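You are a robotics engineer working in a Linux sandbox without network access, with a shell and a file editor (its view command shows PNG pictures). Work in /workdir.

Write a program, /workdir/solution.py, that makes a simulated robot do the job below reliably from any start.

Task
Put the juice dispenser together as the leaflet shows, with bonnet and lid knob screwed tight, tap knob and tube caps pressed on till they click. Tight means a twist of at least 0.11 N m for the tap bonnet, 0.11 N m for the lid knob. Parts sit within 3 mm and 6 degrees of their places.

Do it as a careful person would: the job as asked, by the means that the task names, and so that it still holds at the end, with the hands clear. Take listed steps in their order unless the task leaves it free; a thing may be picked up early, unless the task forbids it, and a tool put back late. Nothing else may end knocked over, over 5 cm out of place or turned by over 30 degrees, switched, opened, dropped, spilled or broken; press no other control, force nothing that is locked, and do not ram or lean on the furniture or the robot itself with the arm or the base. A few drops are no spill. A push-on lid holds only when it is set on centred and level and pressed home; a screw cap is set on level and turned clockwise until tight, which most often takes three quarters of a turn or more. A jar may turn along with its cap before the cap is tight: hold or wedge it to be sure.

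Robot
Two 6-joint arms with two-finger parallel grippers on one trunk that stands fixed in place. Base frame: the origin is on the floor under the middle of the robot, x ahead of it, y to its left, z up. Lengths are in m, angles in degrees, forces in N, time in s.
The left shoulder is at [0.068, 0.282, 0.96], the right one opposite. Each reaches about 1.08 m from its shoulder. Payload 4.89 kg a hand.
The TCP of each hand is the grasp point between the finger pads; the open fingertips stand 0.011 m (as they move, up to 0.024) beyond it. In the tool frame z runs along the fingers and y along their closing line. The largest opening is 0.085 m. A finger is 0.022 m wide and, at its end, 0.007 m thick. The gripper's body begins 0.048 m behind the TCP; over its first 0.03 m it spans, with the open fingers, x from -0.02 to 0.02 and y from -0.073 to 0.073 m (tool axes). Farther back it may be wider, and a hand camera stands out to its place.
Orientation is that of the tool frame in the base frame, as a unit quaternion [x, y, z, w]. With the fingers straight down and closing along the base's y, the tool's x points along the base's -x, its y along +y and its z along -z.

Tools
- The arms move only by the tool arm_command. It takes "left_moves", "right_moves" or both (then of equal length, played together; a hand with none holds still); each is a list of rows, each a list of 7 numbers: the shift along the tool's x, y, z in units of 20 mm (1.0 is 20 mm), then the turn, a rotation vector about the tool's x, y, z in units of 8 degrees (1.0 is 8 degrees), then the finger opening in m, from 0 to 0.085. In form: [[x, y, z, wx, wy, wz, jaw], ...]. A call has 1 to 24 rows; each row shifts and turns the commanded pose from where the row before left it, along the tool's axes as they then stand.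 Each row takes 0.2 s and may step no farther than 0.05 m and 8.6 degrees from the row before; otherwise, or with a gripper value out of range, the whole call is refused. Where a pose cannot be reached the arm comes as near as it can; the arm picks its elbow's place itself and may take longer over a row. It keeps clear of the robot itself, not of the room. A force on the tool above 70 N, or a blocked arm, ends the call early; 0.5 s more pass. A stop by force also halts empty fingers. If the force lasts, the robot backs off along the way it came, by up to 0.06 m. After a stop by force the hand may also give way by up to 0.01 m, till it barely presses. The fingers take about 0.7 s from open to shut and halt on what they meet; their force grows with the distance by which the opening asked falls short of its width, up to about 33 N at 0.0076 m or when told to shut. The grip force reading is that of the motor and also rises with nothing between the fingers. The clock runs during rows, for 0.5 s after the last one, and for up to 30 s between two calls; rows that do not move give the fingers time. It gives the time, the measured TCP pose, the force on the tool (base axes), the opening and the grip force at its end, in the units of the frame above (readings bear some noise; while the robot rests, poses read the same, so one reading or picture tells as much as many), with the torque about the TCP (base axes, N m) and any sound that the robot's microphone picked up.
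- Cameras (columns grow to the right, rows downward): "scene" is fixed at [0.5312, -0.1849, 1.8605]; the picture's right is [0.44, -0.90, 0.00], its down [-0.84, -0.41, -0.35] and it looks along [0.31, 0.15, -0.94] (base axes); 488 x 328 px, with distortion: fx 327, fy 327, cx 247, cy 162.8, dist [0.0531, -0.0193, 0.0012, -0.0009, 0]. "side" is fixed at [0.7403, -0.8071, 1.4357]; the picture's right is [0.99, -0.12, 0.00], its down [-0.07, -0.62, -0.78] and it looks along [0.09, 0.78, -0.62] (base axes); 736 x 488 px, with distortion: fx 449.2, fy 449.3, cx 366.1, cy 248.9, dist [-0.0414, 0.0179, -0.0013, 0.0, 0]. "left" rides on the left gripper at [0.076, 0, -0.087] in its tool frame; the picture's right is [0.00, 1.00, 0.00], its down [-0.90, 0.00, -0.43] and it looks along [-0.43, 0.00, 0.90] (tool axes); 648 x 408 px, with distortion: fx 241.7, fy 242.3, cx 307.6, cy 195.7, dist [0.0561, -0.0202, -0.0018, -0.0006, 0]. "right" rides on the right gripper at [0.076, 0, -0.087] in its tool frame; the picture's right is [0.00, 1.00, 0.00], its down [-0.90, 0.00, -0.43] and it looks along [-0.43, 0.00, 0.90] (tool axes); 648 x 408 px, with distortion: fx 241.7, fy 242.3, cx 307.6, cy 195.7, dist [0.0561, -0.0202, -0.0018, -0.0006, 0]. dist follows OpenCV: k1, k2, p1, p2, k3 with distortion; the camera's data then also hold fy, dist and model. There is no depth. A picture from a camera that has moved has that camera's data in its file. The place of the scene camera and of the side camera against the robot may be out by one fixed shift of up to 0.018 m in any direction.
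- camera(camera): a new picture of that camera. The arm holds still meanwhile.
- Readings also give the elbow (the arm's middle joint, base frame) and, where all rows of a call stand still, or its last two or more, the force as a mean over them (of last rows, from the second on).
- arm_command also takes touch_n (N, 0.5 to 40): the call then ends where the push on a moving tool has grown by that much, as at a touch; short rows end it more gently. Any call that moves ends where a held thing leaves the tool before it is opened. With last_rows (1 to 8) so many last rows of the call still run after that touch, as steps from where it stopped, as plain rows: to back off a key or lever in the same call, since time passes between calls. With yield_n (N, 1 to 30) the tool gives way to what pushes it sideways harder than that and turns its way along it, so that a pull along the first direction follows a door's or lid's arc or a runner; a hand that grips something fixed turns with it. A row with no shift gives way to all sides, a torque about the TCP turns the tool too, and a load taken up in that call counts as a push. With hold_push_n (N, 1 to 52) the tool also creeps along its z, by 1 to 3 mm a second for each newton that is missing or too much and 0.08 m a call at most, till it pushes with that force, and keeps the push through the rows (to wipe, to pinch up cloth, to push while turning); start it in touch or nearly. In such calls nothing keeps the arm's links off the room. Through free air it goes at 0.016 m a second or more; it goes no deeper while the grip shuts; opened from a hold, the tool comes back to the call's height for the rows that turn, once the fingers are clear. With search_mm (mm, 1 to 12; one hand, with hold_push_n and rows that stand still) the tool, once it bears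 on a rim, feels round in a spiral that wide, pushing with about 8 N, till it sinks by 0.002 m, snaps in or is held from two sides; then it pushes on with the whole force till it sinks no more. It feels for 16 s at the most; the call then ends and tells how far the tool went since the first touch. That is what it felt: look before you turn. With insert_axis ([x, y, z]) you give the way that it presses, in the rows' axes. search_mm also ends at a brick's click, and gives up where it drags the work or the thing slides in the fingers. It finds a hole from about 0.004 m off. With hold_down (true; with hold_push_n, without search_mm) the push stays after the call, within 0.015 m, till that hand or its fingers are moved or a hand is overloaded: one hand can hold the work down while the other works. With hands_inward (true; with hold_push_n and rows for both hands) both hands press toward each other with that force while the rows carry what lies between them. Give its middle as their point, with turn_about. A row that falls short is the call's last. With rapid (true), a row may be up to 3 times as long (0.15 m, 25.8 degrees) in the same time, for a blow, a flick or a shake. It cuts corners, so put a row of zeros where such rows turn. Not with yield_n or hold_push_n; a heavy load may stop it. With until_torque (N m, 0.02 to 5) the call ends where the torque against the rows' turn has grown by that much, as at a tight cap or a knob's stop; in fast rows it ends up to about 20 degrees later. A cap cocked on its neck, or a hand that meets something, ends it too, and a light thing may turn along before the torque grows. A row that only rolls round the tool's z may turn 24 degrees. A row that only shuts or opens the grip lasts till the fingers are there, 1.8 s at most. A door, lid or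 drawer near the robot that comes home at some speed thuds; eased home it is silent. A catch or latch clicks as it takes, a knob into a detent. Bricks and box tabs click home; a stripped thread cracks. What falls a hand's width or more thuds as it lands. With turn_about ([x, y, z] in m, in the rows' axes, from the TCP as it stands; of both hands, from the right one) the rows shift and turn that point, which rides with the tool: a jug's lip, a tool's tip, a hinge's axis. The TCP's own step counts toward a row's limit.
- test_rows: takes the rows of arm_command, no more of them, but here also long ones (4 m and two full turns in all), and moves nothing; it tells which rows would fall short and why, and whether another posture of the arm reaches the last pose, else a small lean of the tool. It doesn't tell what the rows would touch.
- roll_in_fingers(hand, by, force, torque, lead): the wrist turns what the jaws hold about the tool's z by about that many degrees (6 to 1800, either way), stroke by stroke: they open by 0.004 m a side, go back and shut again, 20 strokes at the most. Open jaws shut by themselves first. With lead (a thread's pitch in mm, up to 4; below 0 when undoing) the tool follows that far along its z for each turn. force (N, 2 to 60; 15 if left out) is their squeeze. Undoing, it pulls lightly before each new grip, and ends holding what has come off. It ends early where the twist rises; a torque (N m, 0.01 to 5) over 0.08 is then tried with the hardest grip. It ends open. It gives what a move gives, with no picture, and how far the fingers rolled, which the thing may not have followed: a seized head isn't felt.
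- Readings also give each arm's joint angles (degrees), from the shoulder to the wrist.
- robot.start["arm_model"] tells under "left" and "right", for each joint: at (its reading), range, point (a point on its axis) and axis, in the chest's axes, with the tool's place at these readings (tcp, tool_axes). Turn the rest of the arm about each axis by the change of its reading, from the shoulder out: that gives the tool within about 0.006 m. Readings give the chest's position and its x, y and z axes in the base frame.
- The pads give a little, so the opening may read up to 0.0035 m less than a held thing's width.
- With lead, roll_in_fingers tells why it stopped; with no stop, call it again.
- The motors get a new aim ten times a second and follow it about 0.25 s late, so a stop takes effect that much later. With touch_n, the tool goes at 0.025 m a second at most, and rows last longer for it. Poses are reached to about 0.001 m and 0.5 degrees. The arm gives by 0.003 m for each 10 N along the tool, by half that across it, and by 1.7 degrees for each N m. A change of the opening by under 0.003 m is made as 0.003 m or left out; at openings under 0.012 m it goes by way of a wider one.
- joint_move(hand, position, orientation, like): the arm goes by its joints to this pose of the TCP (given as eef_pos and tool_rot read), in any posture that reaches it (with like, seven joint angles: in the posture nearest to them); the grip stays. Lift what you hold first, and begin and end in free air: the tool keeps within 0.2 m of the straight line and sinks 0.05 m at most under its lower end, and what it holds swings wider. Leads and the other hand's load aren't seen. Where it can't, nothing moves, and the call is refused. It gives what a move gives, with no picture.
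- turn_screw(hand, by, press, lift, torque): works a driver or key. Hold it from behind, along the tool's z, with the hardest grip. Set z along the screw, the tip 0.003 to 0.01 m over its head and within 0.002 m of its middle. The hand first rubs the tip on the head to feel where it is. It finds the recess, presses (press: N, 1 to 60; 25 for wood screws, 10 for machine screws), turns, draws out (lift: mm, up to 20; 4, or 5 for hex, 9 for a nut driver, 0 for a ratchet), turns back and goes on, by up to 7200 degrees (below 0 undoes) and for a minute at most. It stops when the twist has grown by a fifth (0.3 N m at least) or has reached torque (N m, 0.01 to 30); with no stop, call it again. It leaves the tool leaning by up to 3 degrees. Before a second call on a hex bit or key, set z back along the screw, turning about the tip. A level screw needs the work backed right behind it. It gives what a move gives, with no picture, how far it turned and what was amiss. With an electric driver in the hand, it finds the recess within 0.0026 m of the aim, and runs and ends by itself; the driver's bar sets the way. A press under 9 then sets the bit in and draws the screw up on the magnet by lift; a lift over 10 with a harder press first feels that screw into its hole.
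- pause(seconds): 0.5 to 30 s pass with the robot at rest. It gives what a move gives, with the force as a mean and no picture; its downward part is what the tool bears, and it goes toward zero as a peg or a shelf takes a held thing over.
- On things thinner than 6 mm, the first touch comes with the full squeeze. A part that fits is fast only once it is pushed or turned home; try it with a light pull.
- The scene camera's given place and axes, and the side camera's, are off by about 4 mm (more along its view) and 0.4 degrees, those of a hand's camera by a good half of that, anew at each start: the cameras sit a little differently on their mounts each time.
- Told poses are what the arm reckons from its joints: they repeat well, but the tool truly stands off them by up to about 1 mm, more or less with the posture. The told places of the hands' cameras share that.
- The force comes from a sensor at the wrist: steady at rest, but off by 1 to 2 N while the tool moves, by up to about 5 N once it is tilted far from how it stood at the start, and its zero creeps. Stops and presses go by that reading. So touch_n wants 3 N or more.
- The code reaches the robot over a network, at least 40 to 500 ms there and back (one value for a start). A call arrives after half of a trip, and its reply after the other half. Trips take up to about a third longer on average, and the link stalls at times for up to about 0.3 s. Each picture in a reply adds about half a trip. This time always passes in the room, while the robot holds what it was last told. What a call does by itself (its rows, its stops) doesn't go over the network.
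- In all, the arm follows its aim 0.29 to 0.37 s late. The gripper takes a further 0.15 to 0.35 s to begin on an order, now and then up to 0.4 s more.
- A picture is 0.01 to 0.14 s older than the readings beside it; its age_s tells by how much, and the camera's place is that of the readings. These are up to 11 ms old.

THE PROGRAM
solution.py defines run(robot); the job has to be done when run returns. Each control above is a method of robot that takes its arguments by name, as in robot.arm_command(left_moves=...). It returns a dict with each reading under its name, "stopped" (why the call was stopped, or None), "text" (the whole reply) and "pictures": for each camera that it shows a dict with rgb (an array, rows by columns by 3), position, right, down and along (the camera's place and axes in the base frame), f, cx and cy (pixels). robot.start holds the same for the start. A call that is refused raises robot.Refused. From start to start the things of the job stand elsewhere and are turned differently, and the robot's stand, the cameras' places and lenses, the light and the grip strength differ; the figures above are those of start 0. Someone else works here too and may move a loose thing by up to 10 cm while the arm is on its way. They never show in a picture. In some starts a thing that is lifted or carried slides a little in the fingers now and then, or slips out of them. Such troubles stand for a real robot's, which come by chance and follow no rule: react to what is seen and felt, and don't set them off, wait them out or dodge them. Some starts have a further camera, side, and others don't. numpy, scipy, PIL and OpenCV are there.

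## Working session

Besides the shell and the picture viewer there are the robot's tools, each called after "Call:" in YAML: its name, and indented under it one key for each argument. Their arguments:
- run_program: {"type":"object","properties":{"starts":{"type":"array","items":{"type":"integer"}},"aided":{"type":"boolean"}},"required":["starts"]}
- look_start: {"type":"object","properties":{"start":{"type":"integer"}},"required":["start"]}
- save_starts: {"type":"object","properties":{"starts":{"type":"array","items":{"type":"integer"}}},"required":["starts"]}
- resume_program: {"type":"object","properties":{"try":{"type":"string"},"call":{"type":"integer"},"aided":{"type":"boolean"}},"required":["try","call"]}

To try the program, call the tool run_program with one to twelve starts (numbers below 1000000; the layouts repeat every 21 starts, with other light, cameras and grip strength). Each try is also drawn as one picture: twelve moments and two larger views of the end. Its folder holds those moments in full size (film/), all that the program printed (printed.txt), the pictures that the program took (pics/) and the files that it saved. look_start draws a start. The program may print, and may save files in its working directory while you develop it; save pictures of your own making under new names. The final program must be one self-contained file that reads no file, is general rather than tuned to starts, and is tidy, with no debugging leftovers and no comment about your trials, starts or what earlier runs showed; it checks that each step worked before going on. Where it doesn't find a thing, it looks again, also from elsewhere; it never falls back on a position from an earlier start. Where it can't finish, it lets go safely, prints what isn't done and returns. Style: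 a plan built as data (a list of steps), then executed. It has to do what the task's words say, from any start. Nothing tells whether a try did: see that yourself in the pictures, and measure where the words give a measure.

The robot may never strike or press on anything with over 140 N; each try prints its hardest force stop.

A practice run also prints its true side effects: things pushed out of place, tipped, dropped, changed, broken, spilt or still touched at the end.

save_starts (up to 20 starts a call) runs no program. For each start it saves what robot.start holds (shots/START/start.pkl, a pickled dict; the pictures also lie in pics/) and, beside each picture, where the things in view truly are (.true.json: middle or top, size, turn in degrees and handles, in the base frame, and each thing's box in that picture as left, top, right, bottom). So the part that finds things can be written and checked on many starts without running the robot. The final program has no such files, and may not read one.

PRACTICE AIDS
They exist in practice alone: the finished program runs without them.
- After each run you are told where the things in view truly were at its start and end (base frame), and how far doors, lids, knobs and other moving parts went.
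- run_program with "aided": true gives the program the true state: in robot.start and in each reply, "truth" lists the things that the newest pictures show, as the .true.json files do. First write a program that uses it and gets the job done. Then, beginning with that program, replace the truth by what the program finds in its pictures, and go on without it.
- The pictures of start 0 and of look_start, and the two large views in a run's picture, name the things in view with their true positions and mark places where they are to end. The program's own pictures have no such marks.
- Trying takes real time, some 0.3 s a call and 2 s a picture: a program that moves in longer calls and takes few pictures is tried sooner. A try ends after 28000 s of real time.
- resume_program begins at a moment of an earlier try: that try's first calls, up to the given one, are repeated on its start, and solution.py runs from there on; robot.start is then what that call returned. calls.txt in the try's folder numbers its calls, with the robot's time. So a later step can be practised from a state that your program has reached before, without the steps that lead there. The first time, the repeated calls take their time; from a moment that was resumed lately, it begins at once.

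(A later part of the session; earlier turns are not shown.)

```bash
cd /workdir; cat src/x_dev.py src/z_log.py src/y_drop.py mock.py ed.py show.py dev.py t8.py
```

```text
import pickle
np.set_printoptions(precision=4, suppress=True, linewidth=200)
TRUE_NAMES = {"juice dispenser stand": "stand", "drip pan": "pan", "drip grate": "grate", "juice tank": "tank", "tap plunger": "plunger",
    "ice tube": "ice tube", "fruit infuser": "infuser", "tank lid": "lid", "tap bonnet": "bonnet", "tap knob": "tap knob",
    "ice tube cap": "ice cap", "fruit infuser cap": "infuser cap", "lid knob": "lid knob", "juice dispenser leaflet": "leaflet"}
def true_poses(truth):
    out = {}
    for t in truth:
        n = TRUE_NAMES.get(t["name"])
        if n is None: continue
        yaw = t["yaw"] - 90
        P = upright(*t["centre"][:2], t["foot_top_z"][0], yaw)
        if n == "stand": P = P @ Pose((-0.0435, 0, 0))
        if n == "tank": P = P @ Pose((-0.0325, 0, 0))
        if n == "leaflet":
            P = upright(*t["centre"][:2], 0.75, t["yaw"] + 90) @ Pose((-0.085, 0, 0), rot((0, -56, 0)))
        P.true_tilt = t["tilt"]
        out[n] = P
    return out
import time, builtins, traceback
_T = {}; _RAW = {}; _LOG = open("log.txt", "w"); _SNAP = []; _N = [0, 0, 0.0]
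def _log(*a): print("[%d p%d %.0f]" % tuple(_N), *a, file=_LOG, flush=True)
def _upd(o):
    for t in o.get("truth", []): _RAW[TRUE_NAMES.get(t["name"])] = t
    _T.update(true_poses(o.get("truth", [])))
def _err(n, P):
    if n not in _T: return "at %s tilt %.1f" % (P.p.round(4), P.tilt)
    t = _RAW[n]; c = P @ ({"stand": .0435, "tank": .0325}.get(n, 0), 0, {"tap knob": .013, "lid knob": .0145, "lid": .019}.get(n, GRIPS[n].top * MM / 2))
    return "err %s%s tilt %.1f/%s" % (((c - t["centre"]) / MM).round(1), "" if is_round(n) else " yaw %.1f" % wrap(P.yaw - _T[n].yaw, 180), P.tilt, t["tilt"])
class _Bot:
    def __init__(s, r): s.r = r; s.start = r.start; s.Refused = r.Refused; _upd(r.start)
    def __getattr__(s, k):
        def f(**kw):
            t0 = time.time(); o = getattr(s.r, k)(**kw); _upd(o); _N[0] += 1; _N[1] += k == "camera"; _N[2] = o.get("clock", _N[2]); _TM[k == "camera"] += time.time() - t0
            if k == "camera":
                p = dict(o["pictures"][kw["camera"]]); p["rgb"] = cv2.imencode(".webp", p["rgb"], [cv2.IMWRITE_WEBP_QUALITY, 101])[1]
                a = {a.name: a for a in _JOB[0].arms}.get(kw["camera"]); R = _JOB[0].room
                _SNAP.append(dict(cam=kw["camera"], pic=p, truth=list(_RAW.values()), tool=a and (a.pose.p, a.pose.R), width=a and a.width, tag=str(_JOB[0].todo[0]),
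                    things={n: (P.p, P.R) for n, P in R.things.items()}, hosts=dict(R.hosts), table=R.table and (R.table.p, R.table.R), load=a and a.load, mount=a and a.mount and (a.mount.p, a.mount.R),
                    by=[f.name for f in traceback.extract_stack()[-6:-1]]))
            for l in o["text"].split("\n"):
                if l.startswith("heard") or "short" in l and not l.startswith("truth"): _log("    TEXT", l[:200])
            if o.get("stopped") and "as much as was asked" not in o["stopped"]: _log("    STOP", o["stopped"][:150])
            return o
        return f
_JOB = []; _TM = [0, 0]
def _wrap(cls, name, say):
    f = getattr(cls, name)
    def g(s, *a, **k):
        try: r = f(s, *a, **k)
        except Trouble as e:
            if not getattr(e, "seen", 0): e.seen = 1; _log("TROUBLE in", name, e, "support %.2f" % _SUP[0])
            raise
        m = say(s, r, *a)
        if m: _log(m)
        return r
    setattr(cls, name, g)
_SUP = [0]; _fo = fit_outline
def fit_outline(*a):
    r = _fo(*a); _SUP[0] = r[1]; return r
def _rel(n):
    if n not in _T or n not in SEATS: return ""
    h = SEATS[n].host; Q = _T[h].inv() @ _T[n]
    return "true off %s yaw %.0f tilt %s" % ((Q.p / MM - SEATS[n].at).round(1), 0 if is_round(n) else wrap(Q.yaw, 180), _RAW[n]["tilt"])
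_PECK = []
_wrap(Job, "__init__", lambda s, r, *a: _JOB.append(s))
_wrap(Job, "spot", lambda s, r, v, n, *a: "    spot %s %.2f moved %.1f %s" % (n, _SUP[0], r / MM, _err(n, s.room.things[n])))
_wrap(Job, "spot_load", lambda s, r, a, v: "    load %s %.2f slide %.1f %s" % (a.load, _SUP[0], r / MM, _err(a.load, s.room.things[a.load])))
_wrap(Job, "pick", lambda s, r, n, c: "  picked %s %s lean %.0f cost %.0f goal %s" % (n, c.arm.name, 180 - c.put.tilt, c.cost, c.goal.p.round(3)))
_wrap(Job, "survey", lambda s, r: "SURVEY " + "; ".join("%s %s" % (n, _err(n, P)) for n, P in s.room.things.items() if n != "leaflet" and (n not in _T or norm(P.p - _T[n].p) > .003)))
_wrap(Chart, "find", lambda s, r, n, *a: "    find %s %.2f" % (n, r[1]) if r[1] < 0.58 else None)
_wrap(Arm, "feel", lambda s, r, g, f: _PECK.append(round((s.pose.p - g.p)[2] / MM - 6, 1)) if f == 3 else None)
_wrap(Job, "insert", lambda s, r, a: "  PECKS %s %d %s" % (a.load, len(_PECK), [float(_PECK.pop(0)) for _ in list(_PECK)]))
_wrap(Job, "check_seat", lambda s, r, a, n, *h: "    seat %s %s" % (n, ((s.planner.seat(n).inv() @ s.room.things[n]).p / MM).round(1)))
_wrap(Job, "clear_hands", lambda s, r: None)
_wrap(Planner, "site", lambda s, r, st: "  site %s %s" % ((r[0][-1].p - r[0][0].p).round(2), r[1]))
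_wrap(Arm, "send", lambda s, r, rows: "      f %.1f tq %.2f z %.4f %s" % (s.force[2], s.torque[2], s.pose.p[2], r and r[:20]) if s.jaw == 0 and _JOB[0].todo and _JOB[0].todo[0].action in ("screw", "press") and (abs(s.force[2]) > 2.5 or r) else None)
for _a in ("position", "place", "screw", "press", "straighten"): _wrap(Job, _a, lambda s, r, st: "DONE %s %s" % (st, _rel(st.part)))
_work = Job.work
def _skipping(s):
    global ATTEMPTS
    ATTEMPTS = 3
    for _ in range(3):
        _work(s)
        if not s.todo or not _T: return
        st = s.todo.pop(0); _log("SKIPPED", st, _RAW[st.part])
        if st.part in ("stand", "tank") and st.action != "straighten": return
        if st.action == "place":
            gone = [st.part] + [n for n in SEATS if SEATS[n].host == st.part]
            s.todo = [x for x in s.todo if x.part not in gone]; SEARCH_ORDER.remove(st.part); s.room.things[st.part] = _T[st.part]
Job.work = _skipping
_run = run
def run(robot):
    t = time.time()
    try: _run(_Bot(robot))
    except Exception: _log("CRASH", traceback.format_exc())
    for n in SEATS:
        if _T: _log("END", n, _rel(n))
    _log("FINISHED", len(_JOB[0].todo), "left; real %.0f s" % (time.time() - t), np.round(_TM))
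    pickle.dump(_SNAP, open("snap.pkl", "wb"))
def _drop(s):
    rng = np.random.default_rng(int(abs(s.arms[0].pose.p[0]) * 1e6))
    s.survey(); room = s.room; names = [n for n in SEARCH_ORDER if n not in ("stand", "tank")]; rng.shuffle(names); done = []
    for n in names:
        try:
            if _T[n].true_tilt > 3: done.append(n); continue
            room.things[n] = _T[n]
            holds = s.planner.holds(n, room.things[n])
            if not holds: continue
            c = s.planner.carry(holds, holds, room.things[n]); arm = c.arm
            s.pick(n, c)
            for _ in range(300):
                at = room.things["stand"].p + rng.uniform(.11, .3) * heading(rng.uniform(0, 360)) + rng.uniform(.12, .25) * UP
                P = Pose(at, tool_rot(rng.uniform(-90, 90), rng.uniform(0, 60)))
                if room.holds(at, .13) and arm.reaches([P], .02)[0] and arm.gaps([P])[0] > .02 and all(norm((room.things[m].p - at)[:2]) > .07 + .07 * (m in ("tank", "lid") or n == "lid") for m in SEARCH_ORDER[1:] if m != n) and arm.route(P): break
            else: P = arm.aim
            for stop, lw in filter(None, arm.route(P)): arm.follow(between(arm.aim, stop, .04, 8.3, lw))
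            arm.load = None; arm.set_jaw(OPEN); s.robot.pause(seconds=2); s.robot.camera(camera="scene"); done.append(n)
            room.things[n] = _T[n]
        except Trouble as e:
            _log("skip", n, e)
            for a in s.arms: a.load = None; a.set_jaw(OPEN); a.follow(between(a.aim, a.within_reach(a.aim, 1.0), .03, 8))
    s.todo = [Step("sweep", "a")]
    for a in s.arms: s.sweep(a)
    s.scene()
    for n in done:
        t = _RAW[n]; _log("REST", n, t); s.todo = [Step("close", n)]
        if t["centre"][2] < .7 or t["tilt"] < 2: continue
        ps = [(a, Pose((*t["centre"][:2], t["foot_top_z"][1] + h), tool_rot(y, l))) for h in (.05, .1) for l in (0, 20, 40) for y in rng.uniform(-150, 150, 6) for a in s.arms]
        for a, P in ps:
            if a.reaches([P], .02)[0] and a.gaps([P])[0] > .01 and a.route(P):
                try: a.travel(P); a.look()
                except Trouble: pass
                break
    s.todo = []
Job.work = _drop
from lay import *
import multiprocessing as mp, traceback
TB=pickle.load(open('v/tables.pkl','rb'))
class Refused(Exception): pass
class Bot:
    Refused=Refused
    def __init__(s,k): s.start=pickle.load(open(f'shots/{k}/start.pkl','rb'))
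def send(s,rows,**o):
    for r in rows:
        assert norm(np.array(r[:3]))*.02<=.05 and norm(np.array(r[3:]))*8<=8.6,r
        s.aim=s.aim@Pose(0.02*np.array(r[:3]),rot(8*np.array(r[3:])))
        if posture(s.side,[s.aim])[0][0]<-0.001: OUT.append('SHORT')
    assert len(rows)<=24
    s.pose=s.aim;s.stopped='t' if 'until_torque' in o else None;s.torque=np.array([0,0,1.0*('hold_push_n' in o)])
    if rows[0]==(0,0,0.1,0,0,0): s.clicks+=1
    if s.load: s.room.things[s.load]=s.pose@s.in_hand
    s.width=s.jaw or GRIPS[CUR[0]].width*MM
    return s.stopped
def feel(s,goal,force):
    s.follow(between(s.aim,goal.raised(.006) if force<5 else goal,.02,8));return force<5
Arm.send=send;Arm.feel=feel;Arm.look=Arm.picture=lambda s:None
Job.spot=Job.spot_load=Job.locate=Job.check_seat=lambda *a:0
CUR=['stand'];OUT=[]
t0=Job.take;s0=Job.screw;p0=Job.pick;si=Planner.site;pr=Planner.pressing
def take(s,a,n,g): CUR[0]=n;return t0(s,a,n,g)
def screw(s,st): CUR[0]=st.part;OUT.append('scr%d'%s.planner.stroke(st.part)[2]);return s0(s,st)
def pick(s,n,c): OUT.append('%s%s:%s%.0f/%.0f'%('' if c.goal.p[2]>.745 else '*',n[:1]+n[-3:],c.arm.name[0].upper(),c.cost,180-c.put.tilt));return p0(s,n,c)
def site(s,st): w,m=si(s,st);OUT.append('site%s%s'%((w[-1].p-w[0].p)[:2].round(2),m));return w,m
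Job.take=take;Job.screw=screw;Job.pick=pick;Planner.site=site
if os.environ.get('WHY'):
    for nm in('holds','stroke','pressing'):
        def w(s,*a,f=getattr(Planner,nm),nm=nm):
            r=f(s,*a)
            if not r: OUT.append('no-%s(%s@%s)'%(nm,a[0],s.room.things['stand'].p[:2].round(2)))
            return r
        setattr(Planner,nm,w)
def one(k):
    del OUT[:];t=time.time();job=Job(Bot(k%21));T=layout(k%21);tb=Pose(*TB[k%21])
    T.setdefault('leaflet',Pose(*pickle.load(open('v/leaflets.pkl','rb'))[k%21]))
    job.room.table=tb;job.room.things=T
    rng=np.random.default_rng(k)
    if k>=21:
        G=upright(*tb.p)@upright(*rng.uniform(-.03,.03,2),0,rng.uniform(-5,5))@upright(*tb.p).inv();job.room.table=G@tb
        for n in T: T[n]=G@T[n]
    for n in SEARCH_ORDER:
        if n not in T: T[n]=next(job.planner.free_places(n))
        for _ in range(20*(k>=21)):
            P=T[n].shifted((*rng.uniform(-.06,.06,2),0)).turned(rng.uniform(-1,1)*(25 if n=='stand' else 180));b=balls_round(n,P)
            if job.room.clearance(b,('table',n)).min()>.025 and job.room.holds(b[:,:3],.02): T[n]=P;break
    try:
        while job.todo: st=job.todo[0];getattr(job,st.action)(st);job.todo.pop(0)
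        for a in job.arms: a.width=a.jaw
        job.clear_hands()
    except Trouble as e: OUT.append('FAIL %s: %s'%(st,e))
    except Exception: OUT.append(traceback.format_exc())
    return '%d %.0fs '%(k,time.time()-t)+' '.join(OUT)
if __name__=='__main__':
  cv2.setNumThreads(1)
  with mp.Pool(2) as p:
    for o in p.imap(one,eval(sys.argv[1])): print(o,flush=True)
def _p(f): return '/workdir/src/'+f+('' if f.endswith('.py') else '.py')
def sub(f,*pairs):
    s=open(_p(f)).read()
    for a,b in zip(pairs[::2],pairs[1::2]):
        if a not in s: print('!!! NOT FOUND',f,a[:80]); continue
        s=s.replace(a,b)
    open(_p(f),'w').write(s)
def cut(f,a,b,new):
    s=open(_p(f)).read()
    if a not in s or b and b not in s[s.index(a)+1:]:
        print('!!! CUT NOT FOUND',f,a[:60],b and b[:60]); open('/tmp/lost.txt','a').write(new); return
    i=s.index(a);j=s.index(b,i+1) if b else len(s);open(_p(f),'w').write(s[:i]+new+s[j:])
# show.py run pic:name[:after] ...  overlay of the believed outline
from dev import *
it=[]
for a in sys.argv[1:]:
    if ':' not in a: L=snaps(a);continue
    k,n,*r=a.split(':');e=L[int(k)];v=view(e,e['m']);T=L[int(k)+1]['things'] if r==['a'] else true_poses(e['truth']) if r==['t'] else e['things']
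    if n=='': it.append((v,np.array([[120,0],[528,408.]]),a));continue
    P=T[n];o=seen_outline(n,P,v,{m:p for m,p in e['things'].items() if m!=n})
    if len(o)<2: o=whole_outline(n,P,v.pose.p)
    it.append((v,v.project(P@o[:,:3]),a))
overlay(it,'v/a.png',cols=min(4,len(it)),size=380,pad=25)
import glob,pickle,time,sys,os
from PIL import Image, ImageDraw
for f in sorted(glob.glob('/workdir/src/[a-w]_*.py'))+['/workdir/src/x_dev.py']:
    exec(compile(open(f).read(),f,'exec'))
def dataset(path):
    log=pickle.load(open(path,'rb'))
    for e in log: e['pic']['rgb']=cv2.imdecode(e['pic']['rgb'],1)
    return log
DATA=sorted(glob.glob('/workdir/runs/*/data.pkl'))
def overlay(items,out,cols=6,size=264,gamma=.75,pad=8):
    """items: (view, pixels, label)"""
    M=Image.new('RGB',(cols*size,size*((len(items)+cols-1)//cols)))
    for k,(v,uv,label) in enumerate(items):
        lo=np.maximum(uv.min(0),0);hi=np.minimum(uv.max(0),v.rgb.shape[1::-1]);c=(lo+hi)/2;r=(hi-lo).max()/2+pad
        s=size/2/r;A=np.array([[-s,0,size/2+s*c[0]],[0,-s,size/2+s*c[1]]])
        im=cv2.warpAffine((255*(np.clip(v.rgb,0,255)/255)**gamma).astype(np.uint8),A,(size,size),flags=cv2.INTER_CUBIC)
        for u in uv@A[:,:2].T+A[:,2]: cv2.circle(im,(int(u[0]*8),int(u[1]*8)),5,(255,0,255),-1,cv2.LINE_AA,3)
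        cv2.putText(im,label,(3,12),0,.4,(0,0,255));M.paste(Image.fromarray(im),((k%cols)*size,(k//cols)*size))
    M.save(out)

def mnt(m): return Pose(m[:3]*MM,rot(m[3:]))
def view(e,m=None):
    return View(e['pic'],e['tool'] and Pose(*e['tool']),e['width'],Pose() if m is None else m if isinstance(m,Pose) else mnt(m))
def snaps(run):
    L=dataset(glob.glob(f'/workdir/runs/{run}*/snap.pkl')[-1] if not os.path.exists(f'/workdir/runs/{run}/snap.pkl') else f'/workdir/runs/{run}/snap.pkl')
    for e in L:
        e['things']={n:Pose(*p) for n,p in e['things'].items()}
        m=[x['mount'] for x in L if x['cam']==e['cam'] and x['mount']];e['m']=Pose(*m[0]) if m else None
    return [None]+L
from dev import *
import multiprocessing as mp
def terr(n,P,t):
    return 'd%s t%.0f/%d'%(((P@middle(n)-t['centre'])/MM).round().astype(int).tolist(),P.tilt,t['tilt'])
def near(L,n,t,room,V):
    E=[e for e in L if e['tag']=='close the '+n]
    if not E: return ''
    t0=time.time();C=Chart([view(E[0],E[0]['m'])]+Chart(V,room,room.table,(.1,.1)).nearest_views(Pose(t['centre']))[:2],room,Pose((*t['centre'][:2],TABLE_Z)),(.12,.12))
    F=C.lying(n,(0,.006,.012),24)
    if not F: return ' || none'
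    f=F[0];o=[g for g in F if abs(g.pose.tilt-f.pose.tilt)>25 or g.pose.R[:,2]@f.pose.R[:,2]<0 or norm(g.pose.p-f.pose.p)>.02]
    return ' || %.0fs m%.2f e%.0f %s next %s'%(time.time()-t0,f.merit,f.evidence,terr(n,settled(n,f.pose),t),o and 'm%.2f e%.0f'%(o[0].merit,o[0].evidence))
def one(s):
    L=snaps('026_start%d'%s)[1:];out=[];RAW={}
    S=[e for e in L if e['tag'].startswith('sweep') and e['cam']!='scene']
    for e in S: RAW.update({TRUE_NAMES.get(t['name']):t for t in e['truth']})
    T=true_poses(RAW.values());room=Room(Pose(*S[0]['table']))
    room.things={n:P for n,P in T.items() if P.true_tilt<2};room.things['leaflet']=S[0]['things']['leaflet']
    C=Chart([view(e,e['m']) for e in S],room,room.table,TABLE_HALF+.03)
    for n,t in RAW.items():
        if n in SEATS and t['tilt']>=2 and .7<t['centre'][2]<.8:
            t0=time.time();F=C.lying(n,(0,.012),14)
            ok=[k for k,f in enumerate(F) if norm(f.pose@middle(n)-t['centre'])<.02];bad=[f for k,f in enumerate(F) if k not in ok]
            f=F[ok[0]] if ok else None
            f2=near(L,n,t,room,C.views)
            out.append('%d %s %.0fs '%(s,n,time.time()-t0)+('rank %d m%.2f e%.0f %s'%(ok[0],f.merit,f.evidence,terr(n,f.pose,t)) if ok else 'MISS %s'%t['tilt'])+' | false m%.2f e%.0f'%((bad[0].merit,bad[0].evidence) if bad else (0,0))+f2)
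    return '\n'.join(out)
if __name__=='__main__':
  cv2.setNumThreads(1)
  with mp.Pool(2) as p:
    for o in p.imap(one,eval(sys.argv[1])): print(o,flush=True)
```

```bash
cd /workdir; cat lay.py; ls runs | tail -40; ls runs/025_start63* ; head -c 7000 runs/025_start63/log.txt
```

```text
from dev import *
import json
def layout(s):
    T={}
    for k in (s,s+21):
        for f in glob.glob(f'/workdir/shots/{k}/**/*.true.json',recursive=True):
            j=json.load(open(f)); j=j if isinstance(j,list) else j.get('things',j)
            T.update(true_poses(j))
    return T
if __name__=='__main__':
  for s in range(21):
    T=layout(s);P=T['stand']
    r=[norm((P.p-arm_base(k))[:2]) for k in(1,-1)];t=[norm((P@(0.125,0,0)-arm_base(k))[:2]) for k in(1,-1)]
    far=[(n,round(min(norm((Q.p-arm_base(k))[:2]) for k in(1,-1)),2)) for n,Q in T.items() if n not in('leaflet','stand')]
    print(s,len(T),P.p[:2].round(2),round(P.yaw),np.round(r,2),np.round(t,2),[f for f in far if f[1]>.9])
009_start49
009_start50
009_start51
009_start52
010_start2
011_start2
012_start2
013_start2
014_start2
015_start2
016_start2
017_start2
018_start2
019_start2
020_start2
021_start2
022_start23
023_start23
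024_start66
024_start67
025_start63
025_start64
025_start65
025_start68
025_start69
025_start70
025_start71
025_start72
025_start76
025_start78
025_start79
025_start80
026_start84
026_start85
026_start86
026_start87
026_start89
026_start90
026_start92
026_start94
calls.txt
film
film.png
log.txt
pics
printed.txt
snap.pkl
solution.py
[40 p13 63] SURVEY 
[40 p13 63]   site [-0.11  0.09  0.  ] ['tank', 'tap knob']
[45 p14 106]     spot tank 0.68 moved 0.9 err [-0.4 -0.4 -0.1] yaw -0.1 tilt 0.0/0
[51 p15 115]     load tank 0.65 slide 0.7 err [-0.3 -0.1 -1.5] yaw -0.6 tilt 0.5/0
[51 p15 115]   picked tank left lean 0 cost 1 goal [0.687 0.512 0.74 ]
[62 p16 149]     spot tap knob 0.83 moved 1.1 err [-0.2  0.4 -0.2] tilt 0.0/0
[68 p17 158]     load tap knob 0.63 slide -0.5 err [-0.5  0.8  0. ] tilt 0.2/0
[68 p17 158]   picked tap knob left lean 0 cost 0 goal [ 0.67  -0.133  0.74 ]
[80 p18 190]     spot stand 0.74 moved 0.7 err [ 1.4  0.5 -0.2] yaw -0.1 tilt 0.0/0
[86 p18 203] TROUBLE in position the stand does not slide support 0.74
[126 p30 269] SURVEY 
[126 p30 269]   site [-0.06  0.06  0.  ] []
[130 p31 301]     spot stand 0.71 moved 0.8 err [-0.2 -0.8 -0.2] yaw 1.4 tilt 0.0/0
[138 p32 317]     spot stand 0.68 moved 6.3 err [ 0.8 -1.  -0.2] yaw 1.0 tilt 0.0/0
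[138 p32 317]   site [0. 0. 0.] []
[138 p32 317] DONE position the stand 
[143 p33 332]     spot pan 0.83 moved 0.6 err [ 1.1  0.2 -0.1] yaw -0.5 tilt 0.0/0
[149 p34 341]     load pan 0.86 slide -0.0 err [ 1.1  0.3 -0.2] yaw 0.4 tilt 0.2/0
[149 p34 341]   picked pan right lean 0 cost 5 goal [0.66  0.091 0.752]
[154 p35 353]     load pan 0.86 slide -0.1 err [ 0.4 -0.4 -0.1] yaw 0.1 tilt 0.5/0
[154 p35 353]     spot stand 0.72 moved 0.8 err [ 1.5 -0.3 -0.2] yaw -0.2 tilt 0.0/0
[158 p35 360]   PECKS pan 1 [0.3]
[162 p36 365]     spot stand 0.75 moved 0.2 err [ 1.7 -0.3 -0.3] yaw -0.3 tilt 0.0/0
[162 p36 365]     spot pan 0.90 moved 0.3 err [0.4 0.1 0.2] yaw -0.1 tilt 0.1/0
[162 p36 365]     seat pan [ 0.8 -0.5  0.5]
[162 p36 365] DONE place the pan true off [-0.5 -0.5  0. ] yaw 0 tilt 0
[168 p37 379]     spot grate 0.66 moved 0.6 err [-0.5 -0.6 -0.2] yaw 0.0 tilt 0.0/0
[174 p38 388]     load grate 0.82 slide 0.5 err [-0.3 -0.  -0. ] yaw 0.1 tilt 0.3/0
[174 p38 388]   picked grate right lean 0 cost 5 goal [0.66  0.094 0.756]
[179 p39 400]     load grate 0.87 slide -0.1 err [ 1.2 -0.5  0.5] yaw 0.0 tilt 0.7/0
[179 p39 400]     spot stand 0.83 moved 0.2 err [ 1.5 -0.4 -0.3] yaw -0.2 tilt 0.0/0
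[179 p39 400]     spot pan 0.86 moved 0.1 err [ 0.4 -0.   0.2] yaw -0.3 tilt 0.1/0
[183 p39 408]   PECKS grate 1 [0.1]
[187 p40 412]     spot stand 0.84 moved 0.3 err [ 1.3 -0.6 -0.4] yaw -0.2 tilt 0.0/0
[187 p40 412]     spot grate 0.92 moved 0.3 err [ 1.  -0.2 -0.6] yaw 0.5 tilt 0.4/0
[187 p40 412]     seat grate [ 0.3 -0.1 -0.2]
[187 p40 412] DONE place the grate true off [-1. -0.  0.] yaw -1 tilt 0
[193 p41 425]     spot tank 0.70 moved 0.3 err [-0.3 -0.4  0.5] yaw -0.3 tilt 0.0/0
[199 p42 434]     load tank 0.49 slide 4.6 err [-0.   1.1 -3.7] yaw 0.4 tilt 0.1/1
[202 p42 442] TROUBLE in pick the tank slid in the fingers support 0.49
[242 p54 508] SURVEY 
[247 p55 528]     spot tank 0.71 moved 0.4 err [-0.3 -0.2  0.6] yaw -0.4 tilt 0.0/0
[253 p56 538]     load tank 0.65 slide 0.6 err [ 0.1  0.1 -0.8] yaw -0.1 tilt 0.6/1
[253 p56 538]   picked tank left lean 0 cost 0 goal [0.791 0.091 0.851]
[257 p57 545]     load tank 0.64 slide 3.1 err [-0.6  0.6  0. ] yaw 0.2 tilt 0.3/0
[257 p57 545]     spot stand 0.54 moved 0.6 err [ 0.6  0.1 -0.8] yaw -0.2 tilt 0.0/0
[261 p57 552]   PECKS tank 1 [0.8]
[265 p58 558]     spot stand 0.75 moved 0.4 err [ 0.5  0.  -0.5] yaw -0.2 tilt 0.0/0
[265 p58 558]     spot tank 0.70 moved 0.3 err [-0.2  0.4  0.4] yaw -0.3 tilt 0.1/0
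[265 p58 558]     seat tank [-0.4 -0.6  0.4]
[265 p58 558] DONE place the tank true off [-1.  -0.2 -0. ] yaw 0 tilt 0
[271 p59 579]     spot plunger 0.71 moved 0.4 err [ 0.6  0.  -0.4] tilt 0.0/0
[277 p60 588]     load plunger 0.59 slide -0.5 err [ 0.9 -0.2  0.3] tilt 0.3/0
[277 p60 588]   picked plunger right lean 0 cost 2 goal [0.665 0.095 0.868]
[282 p61 601]     load plunger 0.66 slide 1.0 err [ 0.6  1.1 -1. ] tilt 0.2/0
[282 p61 601]     spot stand 0.70 moved 1.2 err [ 1.3 -0.7 -0.1] yaw -0.3 tilt 0.0/0
[282 p61 601]     spot tank 0.77 moved 0.2 err [ 0.5 -0.2  0.8] yaw -0.3 tilt 0.1/0
[286 p61 610]   PECKS plunger 1 [-1.1]
[290 p62 615]     spot stand 0.67 moved 0.2 err [ 1.2 -0.6 -0. ] yaw -0.2 tilt 0.0/0
[290 p62 615]     spot tank 0.73 moved 0.1 err [ 0.3 -0.2  0.9] yaw -0.2 tilt 0.1/0
[290 p62 615]     spot plunger 0.73 moved 0.4 err [ 0.9  0.  -1.2] tilt 0.2/0
[290 p62 615]     seat plunger [-1.  -0.4 -1.5]
[290 p62 615] DONE place the plunger true off [-0.5 -0.4  0. ] yaw 0 tilt 0
[297 p63 636]     spot bonnet 0.77 moved 0.4 err [-0.4  0.6 -0.6] tilt 0.0/0
[303 p64 645]     load bonnet 0.81 slide -0.0 err [-0.3 -0.3 -0.5] tilt 0.9/0
[303 p64 645]   picked bonnet left lean 0 cost 5 goal [0.667 0.094 0.885]
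[308 p65 654]     load bonnet 0.63 slide -0.9 err [-0.5  0.8 -0.2] tilt 1.2/0
[308 p65 654]     spot stand 0.66 moved 0.7 err [ 1.  -0.  -0.3] yaw -0.2 tilt 0.0/0
[308 p65 654]     spot tank 0.71 moved 0.1 err [0.  0.4 0.6] yaw -0.1 tilt 0.1/0
[308 p65 654]     spot plunger 0.65 moved 0.4 err [ 0.3  0.3 -1.6] tilt 0.2/0
[312 p65 664]   PECKS bonnet 1 [-2.9]
[316 p66 668]     spot stand 0.63 moved 0.2 err [ 1.3  0.1 -0.3] yaw -0.3 tilt 0.0/0
[316 p66 668]     spot tank 0.65 moved 0.1 err [-0.6  0.5  0.6] yaw -0.2 tilt 0.1/0
[316 p66 668]     spot bonnet 0.87 moved 0.7 err [-0.3 -0.2  1. ] tilt 0.2/0
[316 p66 668]     seat bonnet [0.9 0.8 8.5]
[316 p66 668] DONE place the bonnet true off [0. 0. 6.] yaw 0 tilt 0
[321 p67 677]     spot stand 0.71 moved 0.2 err [ 1.1  0.1 -0.3] yaw -0.3 tilt 0.0/0
[321 p67 677]     spot tank 0.78 moved 0.1 err [-0.8  0.6  0.7] yaw -0.3 tilt 0.1/0
[321 p67 677]     spot bonnet 0.89 moved 0.1 err [-0.4  0.   1. ] tilt 0.4/0
[321 p67 677]     seat bonnet [0.9 0.7 8.4]
[326 p67 689]       f 2.8 tq 0.04 z 0.9131 None
[331 p67 702]       f 3.1 tq 0.04 z 0.9125 None
[336 p67 715]       f 2.6 tq 0.03 z 0.9129 None
[341 p67 728]       f 3.2 tq 0.04 z 0.9136 None
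[345 p67 737]       f 2.7 tq 0.01 z 0.9140 None
[346 p67 740]       f 3.6 tq 0.02 z 0.9133 None
[356 p67 765]       f 3.4 tq 0.04 z 0.9124 None
[366 p67 789]     STOP stopped in row 9 (left hand): the torque grew by the amount asked; the commanded pose is now the measured one
[366 p67 789]       f 0.1 tq -0.17 z 0.9132 stopped in row 9 (le
[371 p67 798]       f 3.8 tq 0.19 z 0.9138 None
[373 p67 801]       f 4.0 tq 0.21 z 0.9137 None
[374 p67 802]       f 2.9 tq 0.21 z 0.9138 None
[375 p67 803]       f 2.8 tq 0.19 z 0.9138 None
[381 p68 811]     spot stand 0.61 moved 0.8 err [-0.7  0.5 -0.1] yaw -0.4 tilt 0.0/0
[381 p68 811]     spot tank 0.64 moved 0.2 err [-0.4  2.1  0.9] yaw 1.5 tilt 0.1/0
[381 p68 811]     spot bonnet 0.91 moved 1.6 err [-0.7  0.2  0.3] tilt 0.3/0
[381 p68 811]     seat bonnet [0.5 0.3 1.5]
[381 p68 811] DONE screw the bonnet true off [0. 0. 0.] yaw 0 tilt 0
[388 p69 834]     spot tap knob 0.79 moved 0.4 err [ 0.6  0.4 -0.4] tilt 0.0/0
[394 p70 842]     load tap knob 0.69 slide -1.9 err [-0.5 -0.4  1.1] tilt 1.5/0
[394 p70 842]   picked tap knob right lean 0 cost 1 goal [0.666 0.095 0.915]
[399 p7
```

```bash
cd /workdir; grep -h -E "TROUBLE|STOP|SKIPPED|FINISHED|TEXT heard: (a )?thud" runs/025_start*/log.txt | cut -c1-170 | head -90
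```

```text
[86 p18 203] TROUBLE in position the stand does not slide support 0.74
[202 p42 442] TROUBLE in pick the tank slid in the fingers support 0.49
[366 p67 789]     STOP stopped in row 9 (left hand): the torque grew by the amount asked; the commanded pose is now the measured one
[538 p84 1090]     TEXT heard: thud
[538 p84 1090]     STOP stopped in row 6 (left hand): the held thing left the tool; the commanded pose is now the measured one
[538 p84 1090] TROUBLE in place the left arm was stopped on its way: stopped in row 6 (left hand): the held thing left the tool; the commanded pose is now the measured on
[604 p95 1264] TROUBLE in survey the infuser is not to be seen support 0.28
[642 p107 1333] TROUBLE in survey the infuser is not to be seen support 0.14
[642 p107 1333] SKIPPED place the infuser {'name': 'fruit infuser', 'centre': [0.759, 0.27, 0.756], 'size': [0.032, 0.032, 0.112], 'yaw': -52.0, 'tilt': 90, 'foot_top_z':
[737 p127 1532]     STOP stopped in row 24 (right hand): the held thing left the tool; the commanded pose is now the measured one
[737 p127 1532] TROUBLE in place the right arm was stopped on its way down: stopped in row 24 (right hand): the held thing left the tool; the commanded pose is now the me
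[794 p142 1646] TROUBLE in spot the tank is not where it was support 0.29
[855 p157 1782] TROUBLE in spot the tank is not where it was support 0.28
[855 p157 1782] SKIPPED place the lid {'name': 'tank lid', 'centre': [0.79, 0.09, 1.054], 'size': [0.154, 0.154, 0.038], 'yaw': -61.0, 'tilt': 0, 'foot_top_z': [1.035, 1.
[862 p157 1811] FINISHED 0 left; real 2338 s [1987.  145.]
[127 p26 220] TROUBLE in spot the tank is not where it was support 0.14
[324 p51 572]     STOP stopped in row 9 (right hand): the torque grew by the amount asked; the commanded pose is now the measured one
[392 p59 676] TROUBLE in check_seat the tap knob does not sit in its place support 0.81
[638 p101 1126] TROUBLE in spot the stand is not where it was support 0.25
[700 p116 1247] TROUBLE in spot the stand is not where it was support 0.21
[761 p131 1367] TROUBLE in spot the stand is not where it was support 0.24
[761 p131 1367] SKIPPED place the lid {'name': 'tank lid', 'centre': [0.722, -0.222, 1.053], 'size': [0.154, 0.154, 0.038], 'yaw': 18.0, 'tilt': 0, 'foot_top_z': [1.033, 
[768 p131 1396] FINISHED 0 left; real 1796 s [1549.   95.]
[135 p27 231] TROUBLE in pick the tank slid in the fingers support 0.52
[297 p52 522]     STOP stopped in row 10 (left hand): the torque grew by the amount asked; the commanded pose is now the measured one
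[441 p56 694] TROUBLE in insert the tap knob does not enter its seat support 0.81
[512 p71 819]     TEXT heard: thud, thud, thud, thud
[514 p72 820] TROUBLE in check_seat the tap knob does not sit in its place support 0.43
[558 p84 881] TROUBLE in survey the tap knob is not to be seen support 0.32
[558 p84 881] SKIPPED place the tap knob {'name': 'tap knob', 'centre': [0.76, 1.765, 0.012], 'size': [0.025, 0.025, 0.026], 'yaw': 60.0, 'tilt': 78, 'foot_top_z': [-0.00
[617 p100 986] TROUBLE in spot the tank is not where it was support 0.34
[798 p115 1222] TROUBLE in insert the ice tube does not enter its seat support 0.37
[1131 p160 1849]     STOP stopped in row 18 (left hand): the torque grew by the amount asked; the commanded pose is now the measured one
[1146 p161 1872] FINISHED 0 left; real 2811 s [2560.  104.]
[244 p38 479]     STOP stopped in row 13 (left hand): the torque grew by the amount asked; the commanded pose is now the measured one
[263 p39 506] TROUBLE in check_seat the bonnet does not sit in its place support 0.89
[315 p52 605]     STOP stopped in row 5 (left hand): the torque grew by the amount asked; the commanded pose is now the measured one
[326 p53 620] TROUBLE in check_seat the bonnet does not sit in its place support 0.90
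[377 p66 714]     STOP stopped in row 5 (left hand): the torque grew by the amount asked; the commanded pose is now the measured one
[388 p67 729] TROUBLE in check_seat the bonnet does not sit in its place support 0.91
[388 p67 729] SKIPPED screw the bonnet {'name': 'tap bonnet', 'centre': [0.678, 0.13, 0.894], 'size': [0.04, 0.04, 0.016], 'yaw': -28.0, 'tilt': 0, 'foot_top_z': [0.886, 
[492 p83 898] TROUBLE in check_seat the tap knob does not sit in its place support 0.74
[532 p95 959] TROUBLE in survey the tap knob is not to be seen support 0.46
[570 p107 1026] TROUBLE in survey the tap knob is not to be seen support 0.53
[570 p107 1026] SKIPPED place the tap knob {'name': 'tap knob', 'centre': [0.676, 0.134, 0.93], 'size': [0.025, 0.025, 0.026], 'yaw': 122.0, 'tilt': 0, 'foot_top_z': [0.9
[727 p138 1328]     TEXT heard: thud
[727 p138 1328]     STOP stopped in row 8 (left hand): the held thing left the tool; the commanded pose is now the measured one
[727 p138 1328] TROUBLE in place the left arm was stopped on its way: stopped in row 8 (left hand): the held thing left the tool; the commanded pose is now the measured o
[917 p153 1606] TROUBLE in insert the infuser cap does not enter its seat support 0.74
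[1092 p168 1877] TROUBLE in insert the infuser cap does not enter its seat support 0.74
[1092 p168 1877] SKIPPED place the infuser cap {'name': 'fruit infuser cap', 'centre': [0.802, 0.085, 0.978], 'size': [0.039, 0.039, 0.015], 'yaw': 121.0, 'tilt': 180, 'f
[1100 p168 1905] FINISHED 3 left; real 2745 s [2424.  145.]
[44 p14 86] TROUBLE in spot the stand is not where it was support 0.16
[217 p46 424] TROUBLE in place the left arm finds no free way support 0.69
[367 p67 748]     STOP stopped in row 10 (right hand): the torque grew by the amount asked; the commanded pose is now the measured one
[691 p105 1366]     STOP stopped in row 18 (right hand): the torque grew by the amount asked; the commanded pose is now the measured one
[708 p106 1395] FINISHED 0 left; real 2000 s [1752.   96.]
[69 p16 128] TROUBLE in position the stand does not slide support 0.80
[286 p49 518]     STOP stopped in row 10 (right hand): the torque grew by the amount asked; the commanded pose is now the measured one
[407 p64 729] TROUBLE in place no hand can get at the infuser's seat support 0.91
[448 p76 787] TROUBLE in place no hand can get at the infuser's seat support 0.28
[486 p88 848] TROUBLE in place no hand can get at the infuser's seat support 0.46
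[486 p88 848] SKIPPED place the infuser {'name': 'fruit infuser', 'centre': [0.994, 0.134, 0.796], 'size': [0.032, 0.032, 0.112], 'yaw': -147.0, 'tilt': 0, 'foot_top_z': 
[547 p104 956] TROUBLE in press no hand can press the ice cap support 0.92
[586 p116 1011] TROUBLE in press no hand can press the ice cap support 0.25
[624 p128 1068] TROUBLE in press no hand can press the ice cap support 0.37
[624 p128 1068] SKIPPED press the ice cap {'name': 'ice tube cap', 'centre': [0.833, -0.076, 0.968], 'size': [0.047, 0.047, 0.015], 'yaw': -24.0, 'tilt': 0, 'foot_top_z':
[708 p148 1213] TROUBLE in screw no hand can turn the lid knob support 0.86
[768 p160 1300] TROUBLE in screw no hand can turn the lid knob support 0.35
[830 p172 1391] TROUBLE in screw no hand can turn the lid knob support 0.45
[830 p172 1391] SKIPPED screw the lid knob {'name': 'lid knob', 'centre': [0.824, -0.11, 1.023], 'size': [0.034, 0.034, 0.029], 'yaw': 110.0, 'tilt': 0, 'foot_top_z': [1.
[832 p172 1401] FINISHED 0 left; real 1735 s [1444.  116.]
[182 p33 308] TROUBLE in spot the stand is not where it was support 0.34
[349 p58 619]     STOP stopped in row 6 (left hand): the torque grew by the amount asked; the commanded pose is now the measured one
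[702 p100 1233]     STOP stopped in row 17 (left hand): the torque grew by the amount asked; the commanded pose is now the measured one
[719 p101 1256] FINISHED 0 left; real 1785 s [1642.   66.]
[69 p16 126] TROUBLE in position the stand does not slide support 0.79
[117 p29 211] TROUBLE in position the fingers did not get hold of the stand support 0.78
[164 p42 299] TROUBLE in position the fingers did not get hold of the stand support 0.77
[164 p42 299] SKIPPED position the stand {'name': 'juice dispenser stand', 'centre': [0.821, -0.055, 0.803], 'size': [0.17, 0.257, 0.126], 'yaw': -107.0, 'tilt': 0, 'foot
[166 p42 303] FINISHED 18 left; real 394 s [277.  31.]
[86 p19 158] TROUBLE in place the right arm was stopped on its way down: stopped in row 4 (right hand): the force on the tool changed by as much as was asked; the command
[89 p19 165] TROUBLE in clear_hands the right arm was stopped on its way down: stopped in row 4 (right hand): the force on the tool changed by as much as was asked; the c
[92 p19 170] TROUBLE in clear_hands the right arm was stopped on its way down: stopped in row 5 (right hand): the force on the tool changed by as much as was asked; the c
[92 p19 170] SKIPPED place the pan {'name': 'drip pan', 'centre': [0.704, -0.144, 0.875], 'size': [0.1, 0.056, 0.02], 'yaw': -45.0, 'tilt': 1, 'foot_top_z': [0.865, 0.886
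[95 p19 174] TROUBLE in clear_hands the right arm was stopped on its way down: stopped in row 5 (right hand): the force on the tool changed by as much as was asked; the c
[98 p19 178] TROUBLE in clear_hands the right arm was stopped on its way down: stopped in row 4 (right hand): the force on the tool changed by as much as was asked; the c
[101 p19 183] TROUBLE in clear_hands the right arm was stopped on its way down: stopped in row 5 (right hand): the force on the tool changed by as much as was asked; the 
[101 p19 183] SKIPPED place the tank {'name': 'juice tank', 'centre': [0.973, 0.342, 0.807], 'size': [0.15, 0.215, 0.135], 'yaw': -167.0, 'tilt': 0, 'foot_top_z': [0.74, 
[104 p19 187] TROUBLE in clear_hands the right arm was stopped on its way down: stopped in row 4 (right hand): the force on the tool changed by as much as was asked; the 
```

```bash
cd /workdir; grep -h PECKS runs/025_start*/log.txt | sed 's/.*PECKS //' | awk -F'[' '{print $1}' | python3 -c "
import sys,collections
d=collections.defaultdict(list)
for l in sys.stdin:
    w=l.split();d[' '.join(w[:-1])].append(int(w[-1]))
for k,v in d.items(): print(k,v)
"; grep -h -E "TROUBLE|SKIPPED|FINISHED|TEXT heard: (a )?thud" runs/025_start7[89]/log.txt runs/025_start80/log.txt | cut -c1-170; grep -B8 "left the tool; the commanded pose is now the measured one" runs/025_start*/log.txt | grep -E "picked|STOP" | cut -c1-170; sed -n 536,540p runs/025_start63/calls.txt | cut -c1-600; cat src/y_exp.py | head -60
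```

```text
pan [1, 1, 1, 1, 2, 2, 1, 1, 1, 1]
grate [1, 1, 1, 1, 1, 1, 3, 1, 1, 1]
tank [1, 1, 1, 1, 1, 1, 1, 1, 1, 1]
plunger [1, 1, 1, 1, 1, 1, 1, 1, 1, 1]
bonnet [1, 1, 1, 1, 1, 1, 1, 1, 1, 1]
tap knob [15, 1, 39, 14, 2, 1, 1, 38, 4, 1]
ice tube [1, 1, 39, 1, 1, 1, 1, 8, 1, 1]
ice cap [1, 1, 6, 1, 3, 1, 5, 1, 6]
infuser [1, 1, 1, 1, 1, 1, 1, 1]
infuser cap [2, 1, 3, 1, 40, 1, 1]
lid [1, 1, 1, 1, 1, 1, 1]
lid knob [1, 1, 1, 3, 1, 1, 1]
[79 p18 173] TROUBLE in pick the right arm was stopped: stopped in row 3 (right hand): the held thing left the tool; the commanded pose is now the measured one support 0.
[131 p32 270]     TEXT heard: thud
[131 p32 270] TROUBLE in place the right arm was stopped on its way: stopped in row 4 (right hand): the held thing left the tool; the commanded pose is now the measured o
[490 p69 898] TROUBLE in insert the tap knob does not enter its seat support 0.85
[868 p110 1551] TROUBLE in insert the infuser cap does not enter its seat support 0.65
[975 p130 1757]     TEXT heard: thud
[975 p130 1757] TROUBLE in place the right arm was stopped on its way: stopped in row 4 (right hand): the held thing left the tool; the commanded pose is now the measured
[1169 p154 2176] FINISHED 0 left; real 3331 s [2988.  146.]
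[67 p16 124] TROUBLE in pick the right arm was stopped: stopped in row 3 (right hand): the held thing left the tool; the commanded pose is now the measured one support 0.
[214 p43 384] TROUBLE in spot the tank is not where it was support 0.15
[292 p61 512] TROUBLE in pick the plunger slid in the fingers support 0.77
[820 p125 1439] FINISHED 0 left; real 2005 s [1788.   80.]
[392 p58 878] TROUBLE in spot the ice cap is not where it was support 0.07
[447 p72 996]     TEXT heard: thud
[447 p72 996] TROUBLE in place the left arm was stopped on its way: stopped in row 6 (left hand): the held thing left the tool; the commanded pose is now the measured one
[448 p72 998]     TEXT heard: thud, thud
[512 p84 1111] TROUBLE in survey the ice cap is not to be seen support 0.23
[512 p84 1111] SKIPPED place the ice cap {'name': 'ice tube cap', 'centre': [0.385, 0.377, 0.007], 'size': [0.047, 0.047, 0.015], 'yaw': 79.0, 'tilt': 0, 'foot_top_z': [0
[626 p107 1368] TROUBLE in spot the tank is not where it was support 0.32
[784 p129 1748] FINISHED 0 left; real 2440 s [2159.  147.]
runs/025_start63/log.txt-[536 p84 1085]   picked infuser left lean 0 cost 7 goal [0.79  0.054 0.855]
runs/025_start63/log.txt:[538 p84 1090]     STOP stopped in row 6 (left hand): the held thing left the tool; the commanded pose is now the measured one
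runs/025_start63/log.txt-[734 p127 1518]   picked lid right lean 0 cost 10 goal [ 0.739 -0.204  0.74 ]
runs/025_start63/log.txt:[737 p127 1532]     STOP stopped in row 24 (right hand): the held thing left the tool; the commanded pose is now the measured one
runs/025_start68/log.txt-[725 p138 1323]   picked infuser cap left lean 0 cost 6 goal [0.799 0.086 0.96 ]
runs/025_start68/log.txt:[727 p138 1328]     STOP stopped in row 8 (left hand): the held thing left the tool; the commanded pose is now the measured one
runs/025_start78/log.txt-[51 p15 112]   picked infuser cap right lean 0 cost 0 goal [ 0.78  -0.139  0.74 ]
runs/025_start78/log.txt:[79 p18 173]     STOP stopped in row 3 (right hand): the held thing left the tool; the commanded pose is now the measured one
runs/025_start78/log.txt-[130 p32 268]   picked pan right lean 0 cost 5 goal [0.686 0.127 0.751]
runs/025_start78/log.txt:[131 p32 270]     STOP stopped in row 4 (right hand): the held thing left the tool; the commanded pose is now the measured one
runs/025_start78/log.txt-[973 p130 1753]   picked lid right lean 0 cost 7 goal [ 0.74  -0.184  0.74 ]
runs/025_start78/log.txt:[975 p130 1757]     STOP stopped in row 4 (right hand): the held thing left the tool; the commanded pose is now the measured one
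runs/025_start79/log.txt-[51 p15 91]   picked ice cap right lean 0 cost 0 goal [0.707 0.091 0.74 ]
runs/025_start79/log.txt:[67 p16 124]     STOP stopped in row 3 (right hand): the held thing left the tool; the commanded pose is now the measured one
runs/025_start80/log.txt-[445 p72 991]   picked ice cap left lean 0 cost 16 goal [0.729 0.087 0.74 ]
runs/025_start80/log.txt:[447 p72 996]     STOP stopped in row 6 (left hand): the held thing left the tool; the commanded pose is now the measured one
536 1084.9 s camera
537 1087.7 s arm_command
538 1089.7 s arm_command
539 1091.2 s arm_command
540 1094.3 s arm_command
import time
SEATS = {"pan": (130.5, 0, 12), "grate": (130.5, 0, 16), "tank": (0, 0, 112), "plunger": (125, 0, 112 + 16), "bonnet": (125, 0, 146),
         "tap knob": (125, 0, 177), "ice tube": (0, -34.5, 116), "infuser": (0, 35.5, 116), "ice cap": (0, -34.5, 220), "infuser cap": (0, 35.5, 220),
         "lid": (0, 0, 239), "lid knob": (0, 0, 266)}
FIRST = {"pan": 5, "grate": 16, "tank": 14, "plunger": 30, "bonnet": 40, "tap knob": 9, "ice tube": 17, "infuser": 17, "ice cap": 8, "infuser cap": 8, "lid": 8, "lid knob": 11}
class X:
    def __init__(s, robot, table):
        s.robot = robot; s.room = Room(table); s.arms = [Arm(robot, n, s.room) for n in ("left", "right")]
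        s.L, s.R = s.arms; s.L.other, s.R.other = s.R, s.L
        s.T = s.room.things; s.raw = {}; s.log = []; s.knob_arm = 'right'
        s.upd(robot.start)
    def upd(s, o):
        s.T.update(true_poses(o["truth"])); s.raw.update({TRUE_NAMES.get(t["name"]): t for t in o["truth"]})
    def snap(s, a=None, tag=""):
        cam = a.name if a else "scene"
        o = s.robot.camera(camera=cam); s.upd(o); p = dict(o["pictures"][cam]); p["rgb"] = cv2.imencode(".png", p["rgb"])[1]
        s.log.append(dict(cam=cam, tag=tag, pic=p, truth=o["truth"], tool=None if a is None else (a.pose.p, a.pose.R), width=None if a is None else a.width))
        pickle.dump(s.log, open("asm.pkl", "wb"))
    def rel(s, n, a=None):
        if a: s.upd(a.reply)
        Q = s.T["stand"].inv() @ s.T[n]
        return "%s in stand %s yaw %.0f tilt %s z %s" % (n, (Q.p / MM).round(1), Q.yaw, s.raw[n]["tilt"], s.raw[n]["foot_top_z"])
    def say(s, a, t):
        r = a.reply; extra = [l for l in r["text"].split("\n") if not l.startswith(("left_", "right_", "clock", "chest", "truth", "left joints", "right joints"))]
        print("  %s: z=%.4f w=%.4f gf=%s F=%s M=%s t=%.0f" % (t, a.pose.p[2], a.width, r[a.name + "_grasp_force"], a.force, a.torque, r["clock"]), str([l.replace('the force on the tool changed by as much as was asked','touch')[:l.find('; the commanded') if '; the commanded' in l else 200][:130].split('; the comm')[0] for l in extra]))
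    def jaw(s, a, w, n=1):
        a.jaw = w; a.send([[0] * 6 + [w]] * n)
    def pick(s, a, n, g):
        G = GRIPS[n]; a.other.park()
        s.jaw(a, (G.width + G.play) * MM)
        a.travel((s.T[n] @ g.pose).raised((G.top - G.tips) * MM + 0.02)); s.snap(a, "pick " + n)
        P = s.T[n] @ g.pose
        a.line(P.raised((G.top - G.tips) * MM + 0.005)); a.line(P, 0.005, touch_n=5)
        s.jaw(a, 0); s.jaw(a, 0, 2)
        a.load = (n, g.pose.inv()); a.line(P.raised(0.03), 0.01); s.jaw(a, 0, 3); s.upd(a.reply)
        print("   in hand", a.width, a.force[2], ((a.pose @ g.pose.inv()).p - s.T[n].p) / MM, s.raw[n]["tilt"])
        if ((a.pose @ g.pose.inv()).p - s.T[n].p)[2] > 0.005:
            print("SLID", n); a.line(P, 0.004, touch_n=4); s.release(a, n); s.pick(a, n, g)
    def release(s, a, n, up=0.04):
        G = GRIPS[n]; s.jaw(a, (G.width + G.play) * MM); a.load = None; a.line(a.aim.raised(up), 0.01); s.upd(a.reply)
    def transfer(s, n, A, B, rise=0.03):
        out = []
        for a in s.arms:
            u, v = usable_grasps(a, n, A), usable_grasps(a, n, B, rise)
            out += [(u[k][0] + v[k][0], a, u[k][1], v[k][1]) for k in u if k in v and not (B.p[2] > 0.8 and (n in ('bonnet', 'lid knob') and k[0] or n == 'tap knob' and a.name != s.knob_arm))]
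        return min(out, key=lambda o: o[0]) if out else None
    def relay(s, n, B, rise):
        best = None
        for x, y in product(np.arange(-0.25, 0.1, 0.05), np.arange(-0.3, 0.3, 0.05)):
            S = upright(*(s.room.table @ (x, y, 0)), B.yaw); b = load_balls(n)
            gap = s.room.clearance(np.c_[S @ b[:, :3], b[:, 3]], ("table", n)).min()
            c = max(norm((S.p - arm_base(k))[:2]) for k in (1, -1))
            if gap > 0.03 and (best is None or c < best[0]): best = (c, S)
        S = best[1]; _, a, g, h = s.transfer(n, s.T[n], S); print("relay", n, S.p, a.name, g.kind)
        s.pick(a, n, g); a.load = (n, h.pose.inv()); P = S @ h.pose; a.travel(P.raised(0.02)); a.line(P.raised(-0.003), 0.004, touch_n=4); s.say(a, "down"); s.release(a, n)
    def bring(s, n, rise):
        B = s.T["stand"] @ Pose(np.array(SEATS[n]) * MM)
        t = s.transfer(n, s.T[n], B, rise)
        if t is None or t[0] > 24: s.relay(n, B, rise); t = s.transfer(n, s.T[n], B, rise)
        c, a, g, h = t; print(n, a.name, round(c, 1), g.kind, h.kind)
```

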